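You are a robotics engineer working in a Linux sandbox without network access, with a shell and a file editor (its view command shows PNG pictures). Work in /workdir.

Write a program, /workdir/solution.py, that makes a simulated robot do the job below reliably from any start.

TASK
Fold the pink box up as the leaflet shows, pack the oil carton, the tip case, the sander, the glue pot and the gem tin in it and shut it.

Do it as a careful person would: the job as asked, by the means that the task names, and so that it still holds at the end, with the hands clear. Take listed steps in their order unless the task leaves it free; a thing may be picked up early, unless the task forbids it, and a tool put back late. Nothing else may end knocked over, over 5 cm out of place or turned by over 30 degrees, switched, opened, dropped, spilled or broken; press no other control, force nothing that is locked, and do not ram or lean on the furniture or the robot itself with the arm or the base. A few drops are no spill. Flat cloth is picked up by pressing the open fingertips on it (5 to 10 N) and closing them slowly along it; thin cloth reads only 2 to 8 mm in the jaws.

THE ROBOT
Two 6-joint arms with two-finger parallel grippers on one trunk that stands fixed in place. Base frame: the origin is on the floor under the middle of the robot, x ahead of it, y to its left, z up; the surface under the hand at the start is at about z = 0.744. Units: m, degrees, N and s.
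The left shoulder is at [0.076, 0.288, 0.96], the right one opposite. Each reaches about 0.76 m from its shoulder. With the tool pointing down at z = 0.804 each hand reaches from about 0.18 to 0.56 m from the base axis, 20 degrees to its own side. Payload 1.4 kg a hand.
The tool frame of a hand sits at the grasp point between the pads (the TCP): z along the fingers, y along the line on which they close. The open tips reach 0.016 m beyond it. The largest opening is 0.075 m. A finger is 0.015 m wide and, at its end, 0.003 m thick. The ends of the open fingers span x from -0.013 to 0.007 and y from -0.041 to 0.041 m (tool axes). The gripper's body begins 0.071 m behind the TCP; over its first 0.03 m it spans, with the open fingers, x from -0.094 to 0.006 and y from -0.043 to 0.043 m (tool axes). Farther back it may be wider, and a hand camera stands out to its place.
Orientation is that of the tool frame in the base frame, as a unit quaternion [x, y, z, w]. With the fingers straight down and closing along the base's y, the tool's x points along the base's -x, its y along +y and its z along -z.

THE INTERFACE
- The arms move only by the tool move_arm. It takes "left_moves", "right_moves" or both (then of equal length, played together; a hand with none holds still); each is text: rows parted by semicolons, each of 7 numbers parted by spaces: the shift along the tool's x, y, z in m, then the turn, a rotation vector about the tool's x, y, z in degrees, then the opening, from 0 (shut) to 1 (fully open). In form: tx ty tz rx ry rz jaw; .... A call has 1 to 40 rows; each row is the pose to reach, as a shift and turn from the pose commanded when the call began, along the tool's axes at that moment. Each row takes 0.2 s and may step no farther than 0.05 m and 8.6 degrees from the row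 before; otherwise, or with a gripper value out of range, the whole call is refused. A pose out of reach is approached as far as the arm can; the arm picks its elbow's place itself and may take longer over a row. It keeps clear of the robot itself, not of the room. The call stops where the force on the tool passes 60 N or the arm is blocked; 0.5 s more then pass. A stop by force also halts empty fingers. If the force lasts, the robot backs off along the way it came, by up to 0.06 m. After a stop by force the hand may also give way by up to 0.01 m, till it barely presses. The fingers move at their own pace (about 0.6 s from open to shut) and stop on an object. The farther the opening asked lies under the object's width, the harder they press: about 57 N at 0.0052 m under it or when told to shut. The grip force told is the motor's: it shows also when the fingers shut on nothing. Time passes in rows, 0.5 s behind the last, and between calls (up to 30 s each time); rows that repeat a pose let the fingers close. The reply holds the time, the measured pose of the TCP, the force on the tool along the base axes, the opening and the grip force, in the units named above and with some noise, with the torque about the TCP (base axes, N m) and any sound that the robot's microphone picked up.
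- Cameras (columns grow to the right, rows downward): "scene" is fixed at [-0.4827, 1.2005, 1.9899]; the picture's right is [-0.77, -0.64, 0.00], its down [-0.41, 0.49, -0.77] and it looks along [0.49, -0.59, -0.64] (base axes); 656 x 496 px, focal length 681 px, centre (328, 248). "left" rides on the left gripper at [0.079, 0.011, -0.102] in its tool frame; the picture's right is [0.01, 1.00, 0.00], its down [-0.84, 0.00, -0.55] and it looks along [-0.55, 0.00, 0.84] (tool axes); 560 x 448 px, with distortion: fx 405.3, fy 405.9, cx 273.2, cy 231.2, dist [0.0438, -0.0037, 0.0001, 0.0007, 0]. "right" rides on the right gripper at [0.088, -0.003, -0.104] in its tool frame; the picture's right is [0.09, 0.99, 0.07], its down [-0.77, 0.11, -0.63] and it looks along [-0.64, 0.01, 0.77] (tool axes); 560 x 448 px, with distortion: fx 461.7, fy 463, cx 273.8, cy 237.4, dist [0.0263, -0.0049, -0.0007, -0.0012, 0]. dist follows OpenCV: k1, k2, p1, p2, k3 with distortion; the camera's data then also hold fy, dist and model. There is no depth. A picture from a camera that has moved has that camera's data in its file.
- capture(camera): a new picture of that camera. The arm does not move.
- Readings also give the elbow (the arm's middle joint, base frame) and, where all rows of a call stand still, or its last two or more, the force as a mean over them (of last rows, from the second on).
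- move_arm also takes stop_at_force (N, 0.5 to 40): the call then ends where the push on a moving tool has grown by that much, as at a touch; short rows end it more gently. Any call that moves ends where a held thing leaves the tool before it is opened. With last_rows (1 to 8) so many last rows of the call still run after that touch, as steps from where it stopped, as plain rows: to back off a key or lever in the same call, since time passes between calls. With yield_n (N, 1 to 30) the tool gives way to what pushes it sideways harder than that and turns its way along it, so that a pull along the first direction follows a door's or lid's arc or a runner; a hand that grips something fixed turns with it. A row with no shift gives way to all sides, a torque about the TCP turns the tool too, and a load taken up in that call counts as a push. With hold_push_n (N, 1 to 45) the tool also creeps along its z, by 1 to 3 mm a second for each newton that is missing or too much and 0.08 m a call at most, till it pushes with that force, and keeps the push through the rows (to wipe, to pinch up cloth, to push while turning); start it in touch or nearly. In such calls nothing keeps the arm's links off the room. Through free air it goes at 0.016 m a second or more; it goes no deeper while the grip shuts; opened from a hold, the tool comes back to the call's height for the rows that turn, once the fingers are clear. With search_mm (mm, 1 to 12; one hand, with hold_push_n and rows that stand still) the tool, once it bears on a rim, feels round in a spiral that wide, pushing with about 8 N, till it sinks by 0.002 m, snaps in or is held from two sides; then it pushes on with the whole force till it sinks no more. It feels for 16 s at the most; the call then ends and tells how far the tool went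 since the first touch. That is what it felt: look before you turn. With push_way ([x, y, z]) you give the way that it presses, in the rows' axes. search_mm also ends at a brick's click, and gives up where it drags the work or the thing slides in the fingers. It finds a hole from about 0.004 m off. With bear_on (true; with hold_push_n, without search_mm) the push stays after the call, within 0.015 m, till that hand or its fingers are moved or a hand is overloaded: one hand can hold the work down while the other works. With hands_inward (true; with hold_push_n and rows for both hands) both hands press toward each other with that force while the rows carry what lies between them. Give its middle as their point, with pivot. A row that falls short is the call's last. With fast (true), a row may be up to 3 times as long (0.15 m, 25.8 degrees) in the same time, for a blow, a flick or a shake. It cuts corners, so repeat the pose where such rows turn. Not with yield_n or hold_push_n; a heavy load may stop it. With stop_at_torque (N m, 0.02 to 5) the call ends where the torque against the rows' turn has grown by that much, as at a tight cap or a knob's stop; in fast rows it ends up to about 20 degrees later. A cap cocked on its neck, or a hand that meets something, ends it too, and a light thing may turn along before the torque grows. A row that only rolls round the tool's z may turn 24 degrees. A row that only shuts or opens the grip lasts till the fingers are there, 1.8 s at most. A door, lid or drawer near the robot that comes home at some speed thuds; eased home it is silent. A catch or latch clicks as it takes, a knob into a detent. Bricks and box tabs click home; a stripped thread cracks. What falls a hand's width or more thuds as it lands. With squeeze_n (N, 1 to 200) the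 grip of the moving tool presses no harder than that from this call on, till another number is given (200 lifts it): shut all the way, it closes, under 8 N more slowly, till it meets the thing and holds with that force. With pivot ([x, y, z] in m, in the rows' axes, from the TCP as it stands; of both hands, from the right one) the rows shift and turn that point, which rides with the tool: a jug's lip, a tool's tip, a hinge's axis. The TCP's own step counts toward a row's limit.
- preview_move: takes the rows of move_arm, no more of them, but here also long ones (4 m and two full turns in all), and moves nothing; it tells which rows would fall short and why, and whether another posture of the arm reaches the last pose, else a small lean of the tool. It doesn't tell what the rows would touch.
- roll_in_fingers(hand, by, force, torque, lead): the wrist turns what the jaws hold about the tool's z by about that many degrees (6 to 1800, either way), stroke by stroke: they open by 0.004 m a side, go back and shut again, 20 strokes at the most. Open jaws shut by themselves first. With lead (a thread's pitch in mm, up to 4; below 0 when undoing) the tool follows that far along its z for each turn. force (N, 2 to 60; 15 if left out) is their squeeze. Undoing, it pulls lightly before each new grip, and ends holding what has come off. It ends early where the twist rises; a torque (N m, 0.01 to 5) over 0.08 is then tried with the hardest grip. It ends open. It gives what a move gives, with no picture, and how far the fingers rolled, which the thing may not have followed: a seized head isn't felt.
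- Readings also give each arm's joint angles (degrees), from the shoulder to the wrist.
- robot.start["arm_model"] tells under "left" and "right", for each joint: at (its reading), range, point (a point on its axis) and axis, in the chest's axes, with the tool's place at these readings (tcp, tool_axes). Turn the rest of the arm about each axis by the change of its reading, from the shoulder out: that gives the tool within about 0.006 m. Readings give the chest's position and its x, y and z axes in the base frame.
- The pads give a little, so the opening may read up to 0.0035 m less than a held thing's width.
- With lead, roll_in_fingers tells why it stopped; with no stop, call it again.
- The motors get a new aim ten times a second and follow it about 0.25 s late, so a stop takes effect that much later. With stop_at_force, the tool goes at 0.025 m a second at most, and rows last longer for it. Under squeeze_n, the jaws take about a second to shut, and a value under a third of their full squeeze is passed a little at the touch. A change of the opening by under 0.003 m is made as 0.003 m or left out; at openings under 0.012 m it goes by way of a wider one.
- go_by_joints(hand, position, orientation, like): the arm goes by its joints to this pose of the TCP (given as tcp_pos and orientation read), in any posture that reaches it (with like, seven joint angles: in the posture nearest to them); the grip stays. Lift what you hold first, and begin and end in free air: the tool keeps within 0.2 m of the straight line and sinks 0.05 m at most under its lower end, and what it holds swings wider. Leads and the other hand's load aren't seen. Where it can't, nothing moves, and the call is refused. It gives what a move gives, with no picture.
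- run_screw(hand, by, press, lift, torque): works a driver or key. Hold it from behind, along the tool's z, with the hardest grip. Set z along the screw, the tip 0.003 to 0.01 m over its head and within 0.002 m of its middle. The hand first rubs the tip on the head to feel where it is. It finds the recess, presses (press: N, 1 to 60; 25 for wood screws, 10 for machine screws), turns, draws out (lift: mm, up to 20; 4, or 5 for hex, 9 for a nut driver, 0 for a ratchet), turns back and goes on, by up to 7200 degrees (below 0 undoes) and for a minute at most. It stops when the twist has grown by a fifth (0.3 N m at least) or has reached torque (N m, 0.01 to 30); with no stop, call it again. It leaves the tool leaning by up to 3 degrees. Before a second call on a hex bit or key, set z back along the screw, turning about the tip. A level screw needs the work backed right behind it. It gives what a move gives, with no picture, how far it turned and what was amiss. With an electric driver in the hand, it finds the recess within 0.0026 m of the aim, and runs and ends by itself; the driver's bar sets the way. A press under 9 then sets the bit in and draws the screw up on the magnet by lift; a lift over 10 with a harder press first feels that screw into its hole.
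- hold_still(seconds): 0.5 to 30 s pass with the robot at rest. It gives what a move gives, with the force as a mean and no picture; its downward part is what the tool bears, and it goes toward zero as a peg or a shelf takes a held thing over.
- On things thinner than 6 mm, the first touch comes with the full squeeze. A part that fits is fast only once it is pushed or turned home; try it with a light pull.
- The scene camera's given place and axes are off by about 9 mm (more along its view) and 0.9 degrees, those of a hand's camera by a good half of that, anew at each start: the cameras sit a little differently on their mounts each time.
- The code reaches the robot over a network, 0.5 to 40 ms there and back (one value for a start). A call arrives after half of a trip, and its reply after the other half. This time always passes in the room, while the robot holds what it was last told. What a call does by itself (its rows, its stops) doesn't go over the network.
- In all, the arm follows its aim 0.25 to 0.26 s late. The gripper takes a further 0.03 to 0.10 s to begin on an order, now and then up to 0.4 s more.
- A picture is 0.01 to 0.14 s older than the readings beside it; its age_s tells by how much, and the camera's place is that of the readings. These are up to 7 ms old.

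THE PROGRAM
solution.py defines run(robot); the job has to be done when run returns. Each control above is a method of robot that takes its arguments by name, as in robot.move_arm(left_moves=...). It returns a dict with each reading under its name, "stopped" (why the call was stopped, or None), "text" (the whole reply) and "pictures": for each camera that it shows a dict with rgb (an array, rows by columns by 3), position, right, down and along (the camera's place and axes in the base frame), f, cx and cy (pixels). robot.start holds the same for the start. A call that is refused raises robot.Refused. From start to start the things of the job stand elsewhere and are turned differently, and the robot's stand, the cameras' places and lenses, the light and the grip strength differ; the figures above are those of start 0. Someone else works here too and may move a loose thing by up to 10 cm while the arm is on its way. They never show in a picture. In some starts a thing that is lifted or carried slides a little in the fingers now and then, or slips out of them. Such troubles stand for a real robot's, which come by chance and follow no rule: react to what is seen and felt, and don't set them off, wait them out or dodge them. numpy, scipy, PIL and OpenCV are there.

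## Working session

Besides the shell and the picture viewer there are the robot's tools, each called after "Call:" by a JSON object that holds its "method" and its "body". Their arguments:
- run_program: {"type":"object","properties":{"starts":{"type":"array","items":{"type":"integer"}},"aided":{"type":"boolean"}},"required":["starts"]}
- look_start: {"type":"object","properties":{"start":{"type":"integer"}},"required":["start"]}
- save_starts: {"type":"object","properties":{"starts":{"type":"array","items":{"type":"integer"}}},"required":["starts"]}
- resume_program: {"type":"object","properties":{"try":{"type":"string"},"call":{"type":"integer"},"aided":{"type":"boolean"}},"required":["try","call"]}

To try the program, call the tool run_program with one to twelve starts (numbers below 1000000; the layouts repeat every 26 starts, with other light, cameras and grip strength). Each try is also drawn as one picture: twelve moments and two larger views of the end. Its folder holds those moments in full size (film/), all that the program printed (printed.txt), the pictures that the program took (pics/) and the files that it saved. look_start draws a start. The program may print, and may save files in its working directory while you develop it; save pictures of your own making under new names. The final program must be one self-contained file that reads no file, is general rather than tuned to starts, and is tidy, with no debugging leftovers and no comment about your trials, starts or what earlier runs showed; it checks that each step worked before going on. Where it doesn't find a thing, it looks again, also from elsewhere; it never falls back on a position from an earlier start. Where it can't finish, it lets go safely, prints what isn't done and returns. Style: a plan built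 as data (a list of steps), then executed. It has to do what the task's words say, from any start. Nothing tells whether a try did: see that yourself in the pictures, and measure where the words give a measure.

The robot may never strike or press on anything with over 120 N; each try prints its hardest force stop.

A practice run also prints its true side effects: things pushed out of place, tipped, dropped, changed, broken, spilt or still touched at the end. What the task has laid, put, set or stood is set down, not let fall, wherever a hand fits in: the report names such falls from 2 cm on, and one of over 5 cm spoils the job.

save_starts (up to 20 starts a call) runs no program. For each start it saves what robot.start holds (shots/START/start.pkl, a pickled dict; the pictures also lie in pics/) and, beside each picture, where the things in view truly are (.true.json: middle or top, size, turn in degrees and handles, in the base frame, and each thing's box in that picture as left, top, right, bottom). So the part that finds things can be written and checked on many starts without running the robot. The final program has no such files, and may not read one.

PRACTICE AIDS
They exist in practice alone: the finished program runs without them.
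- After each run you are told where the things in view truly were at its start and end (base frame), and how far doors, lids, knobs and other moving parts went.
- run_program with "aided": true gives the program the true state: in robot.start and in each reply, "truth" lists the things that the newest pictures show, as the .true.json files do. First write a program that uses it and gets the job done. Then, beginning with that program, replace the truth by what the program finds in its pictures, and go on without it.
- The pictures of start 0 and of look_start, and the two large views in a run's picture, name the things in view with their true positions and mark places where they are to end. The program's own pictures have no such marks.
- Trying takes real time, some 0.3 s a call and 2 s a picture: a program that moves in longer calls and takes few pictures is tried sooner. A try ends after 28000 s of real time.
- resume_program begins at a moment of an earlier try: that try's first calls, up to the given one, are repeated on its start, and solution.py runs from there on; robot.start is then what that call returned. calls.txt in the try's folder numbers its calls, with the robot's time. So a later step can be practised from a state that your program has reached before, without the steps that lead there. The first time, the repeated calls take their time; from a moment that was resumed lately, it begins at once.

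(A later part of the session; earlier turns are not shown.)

View /workdir/tmp/a.png

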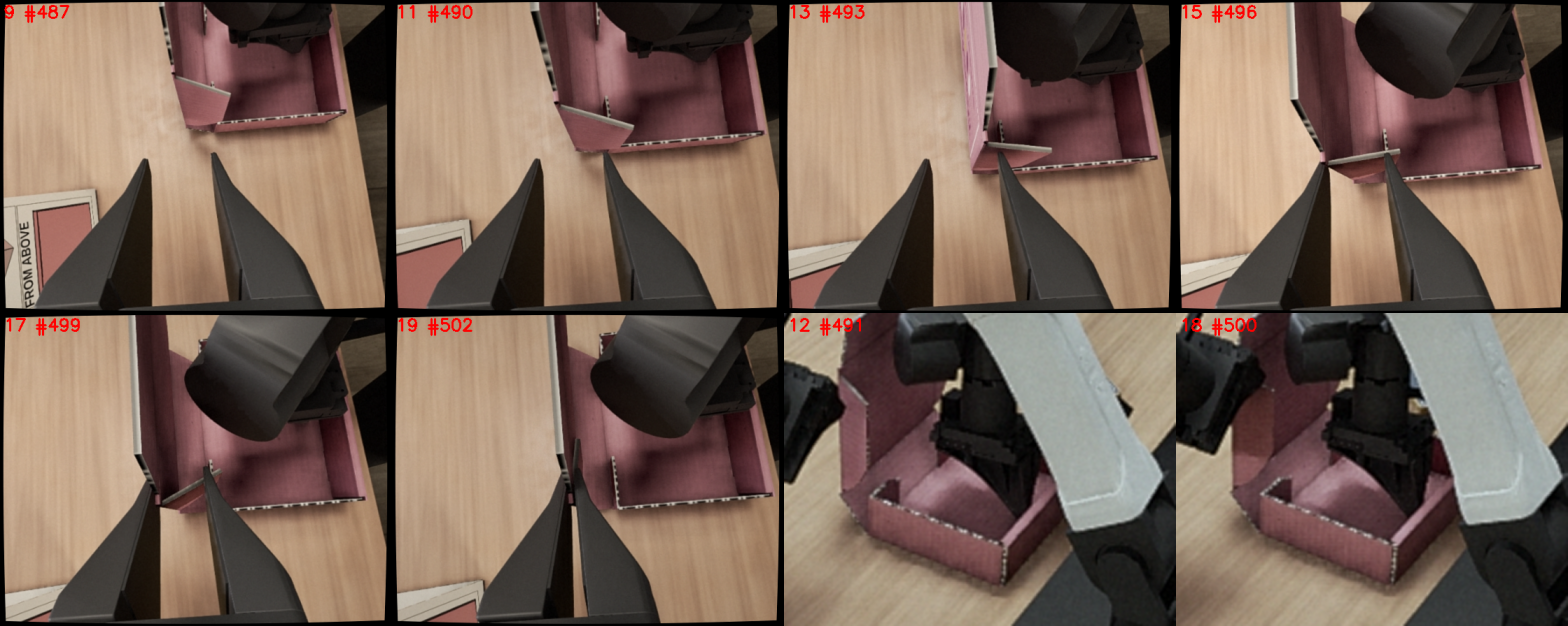

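```bash
cd /workdir && wc -l src/* dev/*.py
```

```text
    66 src/a_head.py
   109 src/b_arm.py
   176 src/c_rig.py
   132 src/d_box.py
   145 src/e_plan.py
   102 src/f_view.py
   165 src/g_eyes.py
   157 src/h_find.py
   158 src/i_strokes.py
   132 src/j_job.py
   298 src/k_fold.py
    43 src/z_run.py
   136 dev/L0.py
    21 dev/O.py
     9 dev/S.py
    37 dev/V.py
    21 dev/cam0.py
    55 dev/dry.py
    27 dev/e1.py
    20 dev/e10.py
    17 dev/e11.py
    14 dev/e12.py
    11 dev/e13.py
    18 dev/e14.py
     6 dev/e15.py
     4 dev/e16.py
     3 dev/e17.py
     9 dev/e18.py
    13 dev/e19.py
    22 dev/e2.py
     5 dev/e20.py
     5 dev/e21.py
     3 dev/e22.py
     5 dev/e23.py
     6 dev/e24.py
     7 dev/e25.py
     7 dev/e26.py
     7 dev/e27.py
     7 dev/e28.py
     9 dev/e29.py
    31 dev/e3.py
    17 dev/e30.py
    30 dev/e4.py
    31 dev/e5.py
    28 dev/e6.py
    28 dev/e7.py
    24 dev/e8.py
    16 dev/e9.py
     8 dev/ed.py
    43 dev/fit0.py
   104 dev/h.py
    28 dev/kin.py
    44 dev/lib0.py
    12 dev/mk.py
    17 dev/mont.py
     5 dev/tail.py
    41 dev/x0.py
    54 dev/x1.py
   297 dev/x2.py
  3045 total
```

```bash
cd /workdir && cat src/a_head* src/b_arm* src/c_rig*
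```

```text
"""Fold the pink mailer box as its leaflet shows, pack the five goods and shut the lid."""
import re
from contextlib import contextmanager, suppress
from copy import copy
from dataclasses import dataclass, field, replace
from functools import cached_property, partial
from itertools import islice

import cv2
import numpy as np
from scipy.linalg import block_diag
from scipy.ndimage import map_coordinates
from scipy.optimize import approx_fprime, least_squares
from scipy.spatial.transform import Rotation

HANDS = ("left", "right")
OTHER = {"left": "right", "right": "left"}
SIGN = {"left": 1, "right": -1}
X, Y, Z = np.eye(3)
DOWN = np.diag([-1.0, 1.0, -1.0])
TIP = np.array([-0.003, 0.0, 0.016])  # middle of the fingertips, tool axes
OPENING = 0.075
TABLE = 0.744  # nominal height; the cameras measure it


class Failed(Exception):
    """A step could not be brought to its end."""


def rot(axis, degrees):
    """Rotation matrix about a unit axis; an array of angles gives a stack of them."""
    a = np.radians(np.asarray(degrees, float))[..., None, None]
    k = np.cross(np.eye(3), axis)
    return np.eye(3) + np.sin(a) * k + (1 - np.cos(a)) * (k @ k)


def rotvec(matrix):
    return Rotation.from_matrix(matrix).as_rotvec()


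def unrotvec(vector):
    return Rotation.from_rotvec(vector).as_matrix()


def unit(vectors):
    return vectors / (np.linalg.norm(vectors, axis=-1, keepdims=True) + 1e-12)


def grid(*ranges):
    """Every combination of the ranges' values, as one flat array for each range."""
    return [values.ravel() for values in np.meshgrid(*ranges, indexing="ij")]


def wrap(degrees, period=360):
    return (degrees + period / 2) % period - period / 2


def heading(vector):
    return np.degrees(np.arctan2(vector[1], vector[0]))


def attitude(azimuth, tilt, roll=0):
    """Tool axes with the fingers tilted from straight down toward an azimuth, then rolled."""
    return rot(Z, azimuth) @ rot(Y, -np.asarray(tilt)) @ rot(Z, roll) @ DOWN


class Arm:
    """Kinematics and joint springs of one arm."""

    JOINTS = [0, 1, 3, 4, 5, 6]
    SQUARE = np.array([0.0, 0.0, 90.0, 0.0, 90.0, 0.0])  # upper arm upright, the rest level
    STIFFNESS = np.array([80.0, 80.0, 80.0, 10.0, 10.0, 10.0])  # N m / rad

    # Balls (mm) that fill a finger (tool x, z, radius), the gripper (tool x, y, z, radius)
    # and the arm (link, ahead of and above the wrist in the square posture, radius).
    FINGER = np.array([(2, 13, 3), (-7, 13, 3), (2, 0, 4), (-16, 0, 4), (0, -14, 6), (-26, -14, 6),
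                       (-2, -29, 8), (-20, -29, 8), (-38, -29, 8), (-5, -44, 11), (-30, -44, 11),
                       (-58, -46, 11), (-82, -56, 11)]) / 1000
    GRIPPER = np.array([(x, y, -66, 18) for x in (-8, -42, -76) for y in (-28, 28)]
                       + [(-44, 0, z, 31) for z in (-95, -130, -165)]
                       + [(20, 0, -110, 10), (50, 0, -110, 10), (90, 0, -113, 22)]) / 1000
    LINKS = [(3, 74, 55, 38), (3, 30, 40, 28), (2, 0, 0, 40), (2, -60, 0, 32), (2, -110, 0, 32),
             (2, -160, 0, 32), (2, -210, -10, 40), (2, -245, -60, 60)]
    RADII = np.r_[FINGER[:, 2], FINGER[:, 2], GRIPPER[:, 3], np.array(LINKS)[:, 3] / 1000]
    FINGERS = 2 * len(FINGER)
    GROUPS = np.split(np.arange(len(RADII)), [13, 26, 32, 35, 38, 41])  # balls that make one convex part

    def __init__(self, start, hand):
        model = start["arm_model"][hand]
        chest, origin = np.array(start["chest axes"]), np.array(start["chest position"])
        self.shift = np.zeros(3)  # where the arm truly stands, from where the model has it
        self.zero = np.array(model["at"])[self.JOINTS]
        self.limits = np.array(model["range"])[self.JOINTS]
        self.points = np.array(model["point"])[self.JOINTS] @ chest + origin
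        axes = np.array(model["axis"])[self.JOINTS] @ chest
        self.axes = axes / np.linalg.norm(axes, axis=1)[:, None]
        self.tcp = np.array(model["tcp"]) @ chest + origin
        self.tool = unrotvec(rotvec((np.array(model["tool_axes"]) @ chest).T))
        links, shifts = self.links(self.SQUARE)
        self.tcp, self.tool = self.forward(self.SQUARE)
        self.points = np.einsum("kij,kj->ki", links, self.points) + shifts
        self.axes = np.round(np.einsum("kij,kj->ki", links, self.axes))
        self.zero = self.SQUARE

    def links(self, q):
        """Turn and shift of each link from where it is in the square posture."""
        turn, shift, turns, shifts = np.eye(3), self.shift, [], []
        for k, (point, axis) in enumerate(zip(self.points, self.axes)):
            after = turn @ rot(axis, q[..., k] - self.zero[k])
            turn, shift = after, shift + (turn - after) @ point
            turns.append(turn)
            shifts.append(shift)
        return np.stack(turns, -3), np.stack(shifts, -2)

    def forward(self, q):
        turns, shifts = self.links(q)
        return turns[..., 5, :, :] @ self.tcp + shifts[..., 5, :], turns[..., 5, :, :] @ self.tool

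    def inverse(self, tcp, axes):
        """Joint angles for a pose, and the room (degrees) left to the joints' ends."""
        base, shoulder, elbow, wrist, knuckle, flange = self.points
        centre = np.array([knuckle[0], flange[1], flange[2]])
        hand = axes @ self.tool.T
        w = tcp + hand @ (centre - self.tcp) - base - self.shift
        yaw = np.degrees(np.arctan2(w[..., 1], w[..., 0]))
        hand = rot(Z, -yaw) @ hand
        pitch = np.arctan2(-hand[..., 2, 0], hand[..., 0, 0])
        swing = np.degrees(np.arcsin(np.clip(hand[..., 1, 0], -1, 1)))
        rest = rot(Z, -swing) @ rot(Y, -np.degrees(pitch)) @ hand
        roll = np.degrees(np.arctan2(rest[..., 2, 1], rest[..., 1, 1]))
        fore, last = elbow - wrist, centre[0] - wrist[0]
        a, b = elbow[2] - shoulder[2], np.hypot(fore[0], fore[2])
        out = np.hypot(w[..., 0], w[..., 1]) - last * np.cos(pitch) - (shoulder - base)[0]
        up = w[..., 2] + last * np.sin(pitch) - (shoulder - base)[2]
        cosine = (out ** 2 + up ** 2 - a * a - b * b) / (2 * a * b)
        bend = np.arccos(np.clip(cosine, -1, 1))
        q1 = np.degrees(np.arctan2(out, up) - np.arctan2(b * np.sin(bend), a + b * np.cos(bend)))
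        q2 = np.degrees(bend + np.arctan2(-fore[2], -fore[0]))
        q = np.stack([yaw * self.axes[0, 2], q1, q2, np.degrees(pitch) - q1 - q2 + 90,
                      90 + swing * self.axes[4, 2], roll * self.axes[5, 0]], -1)
        room = np.minimum(q - self.limits[:, 0], self.limits[:, 1] - q).min(-1)
        return q, np.minimum(room, np.degrees(bend) - 15 - 100 * np.maximum(cosine - 1, 0))

    def hinges(self, q):
        """Axis of each joint and a point on it."""
        turns, shifts = self.links(q)
        return (np.einsum("...kij,kj->...ki", turns, self.axes),
                np.einsum("...kij,kj->...ki", turns, self.points) + shifts)

    def strain(self, q, point, force):
        """How far (degrees) the joints' aims must lead for the point to push with this force."""
        axes, points = self.hinges(q)
        torque = np.einsum("...ki,...i->...k", np.cross(axes, point[..., None, :] - points), force)
        return np.degrees(torque / self.STIFFNESS)

    def sag(self, q):
        """How far (degrees) the hand's weight bends the joints beyond their readings."""
        tcp, axes = self.forward(q)
        return 0.085 * self.strain(q, tcp + axes @ [-0.03, 0, -0.12], -13 * Z)

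    def led(self, aim):
        """Joint angles to command for an aim, with some lead to spare."""
        q = self.inverse(*aim.pose)[0]
        return np.clip(q + self.strain(q, aim.at, 1.1 * aim.force), self.limits[:, 0] + 0.5, self.limits[:, 1] - 0.5)

    def balls(self, q, jaw):
        """Middles of the balls that fill fingers, gripper and forearm."""
        turns, shifts = self.links(q)
        x, z, radius = self.FINGER.T
        hand = np.vstack([np.c_[x, side * (jaw * OPENING / 2 + radius - 0.001), z] for side in (1, -1)]
                         + [self.GRIPPER[:, :3]]) @ self.tool.T + self.tcp
        parts = [(5, hand)] + [(k, self.points[3] + np.array([[ahead, 0, above]]) / 1000)
                               for k, ahead, above, _ in self.LINKS]
        return np.concatenate([points @ np.swapaxes(turns[..., k, :, :], -1, -2) + shifts[..., k, None, :]
                               for k, points in parts], -2)
@dataclass
class Aim:
    """Where a point of the tool is to be, and the force with which it is to push there.

    While a move is being chosen, places and axes are stacks: one entry for each candidate."""

    at: np.ndarray
    axes: np.ndarray
    jaw: float = 0.0
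    force: np.ndarray = field(default_factory=lambda: np.zeros(3))
    point: np.ndarray = field(default_factory=TIP.copy)

    def about(self, point):
        return replace(self, at=self.at + self.axes @ (point - self.point), point=point)

    def shifted(self, by):
        return replace(self, at=self.at + by, force=np.zeros(3))

    def carried(self, old, new):
        """The same aim at a box that has since been moved."""
        turn = rot(Z, new.turn - old.turn)
        return replace(self, at=new.origin + (self.at - old.origin) @ turn.T, axes=turn @ self.axes)

    def pick(self, index):
        return replace(self, at=self.at[index] if self.at.ndim > 1 else self.at, axes=self.axes[index])

    @property
    def pose(self):
        return self.at - self.axes @ self.point, self.axes


class Rig:
    """Both arms, commanded by aims in the base frame."""

    FRICTION = np.array([0.1, 0.5, 0.25, 0.3, 0.2, 0.3])  # degrees by which a joint trails

    def __init__(self, robot):
        self.robot, self.reply = robot, robot.start
        self.arm = {h: Arm(robot.start, h) for h in HANDS}
        self.offset = {h: np.zeros(6) for h in HANDS}  # true joint angles less their readings
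        self.sent = {h: self.reading(h) for h in HANDS}
        self.lead = {h: np.zeros(6) for h in HANDS}
        self.aim = {h: Aim(self.where(h), self.axes(h), 1.0) for h in HANDS}
        self.squeeze, self.clicks = 200, 0

    def reading(self, hand):
        return (np.array(self.reply[hand + "_tcp_pos"]),
                Rotation.from_quat(self.reply[hand + "_orientation"]).as_matrix())

    def joints(self, hand):
        arm, (tcp, axes) = self.arm[hand], self.reading(hand)
        q = arm.inverse(tcp + arm.shift, axes)[0]
        return q + arm.sag(q)

    def axes(self, hand):
        return self.arm[hand].forward(self.joints(hand) + self.offset[hand])[1]

    def where(self, hand, point=TIP):
        tcp, axes = self.arm[hand].forward(self.joints(hand) + self.offset[hand])
        return tcp + axes @ point

    def gap(self, hand):
        return self.reply[hand + "_gripper_width"]

    def course(self, hand, first, last, rows):
        """Poses to command on the straight way between two aims."""
        arm, first = self.arm[hand], first.about(last.point)
        s = np.linspace(0, 1, rows + 1)[:, None]
        at = first.at + s * (last.at - first.at)
        axes = first.axes @ unrotvec(s * rotvec(first.axes.T @ last.axes))
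        q = arm.inverse(at - axes @ last.point, axes)[0]
        return self.command(hand, q, arm.strain(q, at, first.force + s * (last.force - first.force)),
                            first.jaw + s[:, 0] * (last.jaw - first.jaw))

    def command(self, hand, q, strain, jaws):
        """Poses to command so that the joints, soft and with friction, pass through these angles."""
        steps, q = np.diff(q, axis=0), (q + strain)[1:]
        for k, step in enumerate(steps):
            self.lead[hand] = np.clip(self.lead[hand] + 2 * step, -self.FRICTION, self.FRICTION)
            q[k] += self.lead[hand]
        return list(zip(*self.commanded(hand, q), jaws[1:]))

    def commanded(self, hand, q):
        """The pose to ask for, so that the joints' aims are truly these angles."""
        arm = self.arm[hand]
        q = q - arm.sag(q) - self.offset[hand]
        tcp, axes = arm.forward(np.clip(q, arm.limits[:, 0] + 0.5, arm.limits[:, 1] - 0.5))
        return tcp - arm.shift, axes

    def travel(self, route, aims):
        """Take the arms through rows of joint angles (left, then right) to these aims."""
        poses = {h: self.command(h, route[:, HANDS.index(h)], 0, [a.jaw] * len(route)) for h, a in aims.items()}
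        self.aim.update(aims)
        self.send(poses)

    def move(self, aims, speed=0.08, rows=1):
        """Take each hand through its aim or list of aims, in at least so many rows for each."""
        ways = {h: a if isinstance(a, list) else [a] for h, a in aims.items()}
        poses = {h: [] for h in ways}
        for k in range(max(map(len, ways.values()))):
            ends = {h: way[min(k, len(way) - 1)] for h, way in ways.items()}
            need = [rows]
            for h, end in ends.items():
                now = self.aim[h].about(end.point)
                need += [np.linalg.norm(end.at - now.at) / (0.2 * speed),
                         np.degrees(np.linalg.norm(rotvec(now.axes.T @ end.axes))) / 7.5,
                         np.linalg.norm(end.force - now.force) / 5]
            for h, end in ends.items():
                poses[h] += self.course(h, self.aim[h], end, int(np.ceil(max(need))))
                self.aim[h] = end
        self.send(poses)

    def spell(self, hand, poses):
        """Rows of text for poses; the rotation vectors run on smoothly beyond half a turn."""
        (origin, axes), last, rows = self.sent[hand], np.zeros(3), []
        for place, turned, jaw in poses:
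            turn = np.degrees(rotvec(axes.T @ turned))
            last = min(turn, turn - 360 * turn / max(np.linalg.norm(turn), 1e-9), key=lambda t: np.linalg.norm(t - last))
            rows.append(" ".join(f"{v:.5f}" for v in (*(place - origin) @ axes, *last, jaw)))
        return "; ".join(rows)

    def allows(self, route, ways):
        """Whether the robot's own check lets the arms take this route and then these ways."""
        moves = {}
        for h, way in ways.items():
            q = [*route[np.linspace(0, len(route) - 1, 7).astype(int)[1:], HANDS.index(h)],
                 *(self.arm[h].led(aim) for aim in way[::1 + len(way) // 35])]
            moves[h + "_moves"] = self.spell(h, [(*self.commanded(h, row), way[0].jaw) for row in q])
        try:
            return "fall short" not in self.robot.preview_move(**moves)["text"]
        except self.robot.Refused:
            return False

    def send(self, poses):
        """Play commanded poses, split so that no row and no call is too long."""
        count = max(map(len, poses.values()))
        rows, before = [], dict(self.sent)
        for row in zip(*(poses.get(h, [(*self.sent[h], self.aim[h].jaw)] * count) for h in HANDS)):
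            row = dict(zip(HANDS, row))
            steps = {h: (p - before[h][0], rotvec(before[h][1].T @ r)) for h, (p, r, _) in row.items()}
            parts = 1 + int(max(max(np.linalg.norm(d) / 0.049, np.degrees(np.linalg.norm(t)) / 8.4)
                                for d, t in steps.values()))
            for s in np.arange(1, parts + 1) / parts:
                rows.append({h: (before[h][0] + s * d, before[h][1] @ unrotvec(s * t), row[h][2])
                             for h, (d, t) in steps.items()})
            before = row
        for k in range(0, len(rows), 40):
            moves = {h + "_moves": self.spell(h, [row[h] for row in rows[k:k + 40]]) for h in HANDS}
            self.reply = self.robot.move_arm(**moves, squeeze_n=self.squeeze)
            self.sent = {h: pose[:2] for h, pose in rows[k:k + 40][-1].items()}
            self.clicks += self.reply["text"].count("click")
            if self.reply["stopped"] or "out of reach" in self.reply["text"]:
                return self.carry_on(rows[k:])

    def carry_on(self, rows):
        """After a call that ended early: go on if only the card has left the fingers."""
        why = self.reply["stopped"] or "a pose was out of reach"
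        harmless = re.search(r"row (\d+).*left the tool", why)
        self.sent = {h: self.reading(h) for h in HANDS}
        if not harmless:
            self.relax()
            raise Failed(why)
        self.send({h: [row[h] for row in rows[int(harmless[1]) - 1:]] for h in HANDS})

    def relax(self):
        """Command both hands to where they are."""
        for h in HANDS:
            self.sent[h] = self.reading(h)
            self.aim[h] = Aim(self.where(h), self.axes(h), min(self.gap(h) / OPENING, 1))
            with suppress(self.robot.Refused):
                self.reply = self.robot.go_by_joints(
                    hand=h, position=self.reply[h + "_tcp_pos"], orientation=self.reply[h + "_orientation"],
                    like=self.reply[h + "_joint angles"])

    def wait(self, seconds):
        self.reply = self.robot.hold_still(seconds=seconds)
```

```bash
cd /workdir && cat src/d_box* src/e_plan*
```

```text
def mirrored(outline):
    return [(u, -v) for u, v in outline[::-1]]


def make_panels():
    """The blank's panels: parent, a point of the crease, the way out from it, and the outline.

    Flat coordinates: u toward the lid, v to the left, from the middle of the floor."""
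    across = {
        "floor": (None, 0, 1, [(76.7, 96.5), (-76.5, 96.5)]),
        "front wall": ("floor", -76.5, -1, [(-76.5, 96.5), (-124.5, 96.5)]),
        "wall top": ("front wall", -124.5, -1, [(-124.5, 94.5), (-131.2, 94.5)]),
        "inner wall": ("wall top", -131.2, -1, [(-131.2, 94), (-179, 92), (-179, 70), (-182, 68),
                                                (-182, 39), (-179, 37)]),
        "back wall": ("floor", 76.7, 1, [(125, 96.5), (76.7, 96.5)]),
        "lid": ("back wall", 125, 1, [(268, 93), (125, 93)]),
        "flap": ("lid", 268, 1, [(306, 75.5), (268, 86)]),
    }
    panels = {name: (parent, u * X, way * X, half + mirrored(half))
              for name, (parent, u, way, half) in across.items()}
    paired = {
        "side": ("floor", 96.5 * Y, Y, [(73.3, 96.5), (73.3, 145), (-73.3, 145), (-73.3, 96.5)]),
        "front ear": ("side", -73.3 * X, -X, [(-73.3, 99.5), (-73.3, 143), (-116, 143), (-134, 133), (-134, 99.5)]),
        "back ear": ("side", 73.3 * X, X, [(128, 99.5), (128, 132.5), (110, 143), (73.3, 143), (73.3, 99.5)]),
        "wing": ("lid", 93 * Y, Y, [(260, 93), (244, 131.5), (174, 131.5), (150, 119.5), (135, 107), (130, 93)]),
    }
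    for hand, sign in SIGN.items():
        flip = np.array([1, sign, 1])
        for name, (parent, crease, way, outline) in paired.items():
            panels[f"{hand} {name}"] = (f"{hand} {parent}" if parent in paired else parent, crease * flip,
                                        way * flip, outline if sign > 0 else mirrored(outline))
    return {name: Panel(parent, crease / 1000, way, np.pad(outline, ((0, 0), (0, 1))) / 1000)
            for name, (parent, crease, way, outline) in panels.items()}


@dataclass
class Panel:
    parent: str
    crease: np.ndarray
    way: np.ndarray
    outline: np.ndarray

    @cached_property
    def hinge(self):
        return np.cross(self.way, Z)

    @cached_property
    def border(self):
        """Points along the outline, and the way out of the panel at each."""
        points, ways = [], []
        for a, b in zip(self.outline, np.roll(self.outline, -1, 0)):
            count = int(np.linalg.norm(b - a) / 0.005)
            points += [a + (b - a) * (k + 0.5) / count for k in range(count)]
            ways += [unit(np.cross(b - a, Z))] * count
        return np.array(points), np.array(ways)


def cut_edges(name):
    """Both ends of each of a panel's edges that is no crease, and the way out of the panel there."""
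    ends = np.stack([PANELS[name].outline, np.roll(PANELS[name].outline, -1, 0)], 1)
    for other, panel in PANELS.items():
        if name in (other, panel.parent):
            ends = ends[np.abs((ends - panel.crease) @ panel.way).max(1) > 0.001]
    return ends, np.cross(ends[:, 1] - ends[:, 0], Z)


PANELS = make_panels()
CUTS = {name: cut_edges(name) for name in PANELS}
CARD = 0.003


@dataclass
class Block:
    """A cuboid, given by a frame and two opposite corners in it."""

    turn: np.ndarray
    shift: np.ndarray
    low: np.ndarray
    high: np.ndarray

    def distance(self, points):
        local = self.turn.T @ points.reshape(-1, 3).T - (self.shift @ self.turn + (self.low + self.high) / 2)[:, None]
        beyond = np.maximum(np.abs(local) - (self.high - self.low)[:, None] / 2, 0)
        return np.sqrt((beyond * beyond).sum(0)).reshape(points.shape[:-1])


@dataclass
class Box:
    """Where the box lies (middle of its floor, heading of the lid) and how far each crease is folded."""

    origin: np.ndarray
    turn: float
    angles: dict = field(default_factory=lambda: dict.fromkeys(PANELS, 0.0))

    def folded(self, angles):
        return replace(self, angles={**self.angles, **angles})

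    @cached_property
    def frames(self):
        """Turn and shift that take each panel's flat coordinates to the base frame."""
        frames = {"floor": (rot(Z, self.turn), self.origin)}
        for name, panel in list(PANELS.items())[1:]:
            turn, shift = frames[panel.parent]
            after = turn @ cv2.Rodrigues(panel.hinge * np.radians(self.angles[name]))[0]
            frames[name] = after, shift + (turn - after) @ panel.crease
        return frames

    def frame(self, name):
        return self.frames[name]

    def nudged(self, by, names):
        """The box shifted along x and y, turned, and folded further at the named creases."""
        return Box(self.origin + [by[0], by[1], 0], self.turn + by[2],
                   {**self.angles, **{name: self.angles[name] + more for name, more in zip(names, by[3:])}})

    def moved(self, x, y, turn):
        return replace(self, origin=np.array([x, y, self.origin[2]]), turn=turn)

    @cached_property
    def rim(self):
        """Points along all its edges."""
        return np.vstack([self.place(name, panel.border[0][::3]) for name, panel in PANELS.items()])

    def place(self, name, flat):
        turn, shift = self.frame(name)
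        return np.asarray(flat) @ turn.T + shift

    def slab(self, name):
        outline = PANELS[name].outline
        return Block(*self.frame(name), outline.min(0) - CARD / 2 * Z, outline.max(0) + CARD / 2 * Z)


@dataclass
class Stroke:
    """Candidates for one hand's way: its aims, what each candidate costs, and the panels it may touch."""

    hand: str
    aims: list
    cost: np.ndarray
    touches: tuple = ()
    margin: float = 0.0  # room to leave beyond the usual


def shortfall(room, wanted):
    """Penalty that is 0 with the wanted room, 1 with none, and grows fast beyond."""
    lack = np.maximum(1 - room / wanted, 0)
    return lack ** 2 + 4 * np.maximum(lack - 0.8, 0)


class Planner:
    """Chooses poses and routes that keep the arms clear of each other, the box and the room."""

    BODY = [Block(np.eye(3), np.zeros(3), np.array(low), np.array(high)) for low, high in (
        ((-0.13, -0.4, 0.86), (0.14, 0.4, 0.93)), ((-0.08, -0.08, 0), (0.08, 0.08, 1.8)),
        ((0, 0.25, 0.92), (0.17, 0.35, 1.05)), ((0, -0.35, 0.92), (0.17, -0.25, 1.05)))]
    USABLE = 6.0  # highest cost of a way that may be taken
    WANTED = np.where(np.arange(len(Arm.RADII)) < Arm.FINGERS, 0.008, 0.02)

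    def __init__(self, rig):
        self.rig, self.obstacles, self.table = rig, {}, TABLE
        self.random = np.random.default_rng(0)

    def clearance(self, balls, box, touches=()):
        """Free room around each ball."""
        room = balls[..., 2] - self.table
        for name in touches:
            room = np.minimum(room, (box.slab(name) if name in PANELS else self.obstacles[name]).distance(balls))
        if touches:
            room[..., Arm.RADII < 0.009] = 1
        for block in (*self.BODY, *(b for n, b in self.obstacles.items() if n not in touches),
                      *(box.slab(name) for name in PANELS if name not in touches)):
            room = np.minimum(room, block.distance(balls))
        return room - Arm.RADII

    @staticmethod
    def gap(first, second):
        """Least room between two arms' balls."""
        big = (Arm.RADII > 0.007) | (Arm.RADII < 0.0035)
        a, b, radii = first[..., big, :], second[..., big, :], Arm.RADII[big]
        squares = (a * a).sum(-1)[..., None] + (b * b).sum(-1)[..., None, :] - 2 * a @ np.swapaxes(b, -1, -2)
        return (np.sqrt(np.abs(squares)) - radii[:, None] - radii).min((-1, -2))

    def rate(self, stroke, boxes, keep):
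        """The best candidates of a stroke: index, cost, and the balls as they stand and as commanded."""
        arm = self.rig.arm[stroke.hand]
        q, room = map(np.array, zip(*(arm.inverse(*aim.pose) for aim in stroke.aims)))
        cost = stroke.cost + shortfall(room.min(0), 10) + (((q[0] - self.rig.joints(stroke.hand)) / 500) ** 2).sum(1)
        best = np.argsort(cost + 0.3 * self.random.random(len(cost)))[:np.clip((cost < cost.min() + 2).sum(), keep, 800)]
        cost, worst, balls = cost[best], 0, []
        for joints, aim, box in zip(q[:, best], (aim.pick(best) for aim in stroke.aims), boxes):
            led = joints + arm.strain(joints, aim.at, aim.force) - self.rig.offset[stroke.hand]
            balls.append([arm.balls(joints, aim.jaw), arm.balls(led, aim.jaw) - arm.shift])
            ends = np.minimum(led - arm.limits[:, 0], arm.limits[:, 1] - led).min(-1)
            body = np.min([block.distance(balls[-1][1]) - Arm.RADII for block in self.BODY], (0, 2))
            near = shortfall(self.clearance(balls[-1][0], box, stroke.touches), self.WANTED + stroke.margin).max(-1)
            worst = np.maximum(worst, near + shortfall(ends, 4) + shortfall(body, 0.03))
        order = np.argsort(cost + worst)[:keep]
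        return best[order], (cost + worst)[order], np.moveaxis(np.array(balls, np.float32), 2, 0)[order]

    def ranking(self, boxes, strokes):
        """Costs and ways of the usable pairs of two strokes' candidates, the best first."""
        index, cost, balls = self.rate(strokes[0], boxes, 12)
        if cost[0] > self.USABLE:
            return
        others, extra, beside = self.rate(strokes[1], boxes, 120)
        total, checked = cost[:, None] + extra + 0.15, set()
        while total.min() < self.USABLE:
            i, k = np.unravel_index(total.argmin(), total.shape)
            if i in checked:
                yield total[i, k], {s.hand: [aim.pick(n) for aim in s.aims] for s, n in zip(strokes, (index[i], others[k]))}
                total[i] = total[:, k] = np.inf
            else:
                total[i] += shortfall(self.gap(balls[i], beside).min(1), np.array([0.035, 0.025])).max(-1) - 0.15
                checked.add(i)

    def crowding(self, box, poses, front):
        """Penalty for the box at poses (x, y, heading) near other things or over the table's edge."""
        places = np.concatenate([poses[..., :2], np.full_like(poses[..., :1], box.origin[2])], -1)
        rim = (box.rim - box.origin) @ rot(Z, box.turn - poses[..., 2]) + places[..., None, :]
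        room = np.min([block.distance(rim).min(-1) for block in self.obstacles.values()], 0)
        return shortfall(room, 0.03) + shortfall(poses[..., 0] - front - 0.04, 0.03)

    def path(self, box, goal, front):
        """States of the box on a free way over the table, and how much worse that is than its ends."""
        ends = np.array([[*b.origin[:2], b.turn] for b in (box, goal)])
        s = np.linspace(0, 1, 9)[:, None]
        bulges = np.c_[tuple(grid((0, -0.03, 0.03, -0.06), (0, -0.03, 0.03), (0, -12, 12)))]
        poses = ends[0] + s * (ends[1] - ends[0]) + 4 * s * (1 - s) * bulges[:, None]
        bad = self.crowding(box, poses, front)
        price = bad.max(1) - bad[:, [0, -1]].max(1)
        best = np.argmin(price + np.abs(bulges) @ [2, 2, 0.005])
        return [box.moved(*pose) for pose in poses[best]], price[best]

    def stations(self, box, wish, front):
        """Free places for the box, spreading out from the wished one."""
        poses = np.c_[tuple(grid(np.arange(0.3, 0.53, 0.02), np.arange(0, 0.31, 0.02), range(-60, 81, 10)))]
        bad, scale = self.crowding(box, poses, front), np.array([0.04, 0.07, 20])
        score = np.linalg.norm((poses - wish) / scale, axis=1) + 4 * bad + 100 * (bad > 0.7)
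        for _ in range(16):
            best = np.argmin(score)
            if score[best] < 100 and self.path(box, box.moved(*poses[best]), front)[1] < 1.5:
                yield box.moved(*poses[best])
            score += 3 * np.exp(-(((poses - poses[best]) / scale) ** 2).sum(1))

    def route(self, aims, box):
        """Rows of joint angles that take the hands to these aims through free air."""
        rig = self.rig
        ends = np.array([[rig.arm[h].inverse(*a.get(h, rig.aim[h]).pose)[0] for h in HANDS] for a in ({}, aims)])
        moving = np.array([[h in aims] for h in HANDS])

        def curve(bulges, count):
            s = np.linspace(0, 1, count)[:, None, None]
            bulge = (1 - s) * bulges[:, :1] + s * bulges[:, 1:]
            return ends[0] + s * (ends[1] - ends[0]) + 4 * s * (1 - s) * bulge

        def price(bulges):
            q = curve(bulges, 26)
            balls = [rig.arm[h].balls(q[:, :, k], max(rig.aim[h].jaw, aims.get(h, rig.aim[h]).jaw))
                     for k, h in enumerate(HANDS)]
            bad = shortfall(self.gap(*balls), 0.04)
            for k, h in enumerate(HANDS):
                if h in aims:
                    low, high = rig.arm[h].limits.T
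                    bad += shortfall(np.minimum(q[:, :, k] - low, high - q[:, :, k]).min(-1), 5)
                    bad += shortfall(self.clearance(balls[k], box).min(-1), 0.025)
            return np.maximum(bad - bad[:, [0, -1]].max(1, keepdims=True), 0).sum(1)

        best, spread = np.zeros((1, 2, 2, 6)), 16
        for _ in range(6 if price(best)[0] > 0.02 else 0):
            tries = best + spread * moving * self.random.normal(size=(60, 2, 2, 6)) * np.linspace(0, 1, 60)[:, None, None, None]
            best, spread = tries[[np.argmin(price(tries) + (tries ** 2).sum((1, 2, 3)) / 2e4)]], spread * 0.8
        fine = curve(best, 200)[0]
        way = np.r_[0, np.cumsum((np.abs(np.diff(fine, axis=0)) / [6, 7, 7, 8, 8, 8]).max((1, 2)))]
        eased = (1 - np.cos(np.linspace(0, np.pi, int(way[-1] * 1.2) + 4))) / 2
        return fine[np.minimum(np.searchsorted(way, eased * way[-1]), 199)], price(best)[0]
```

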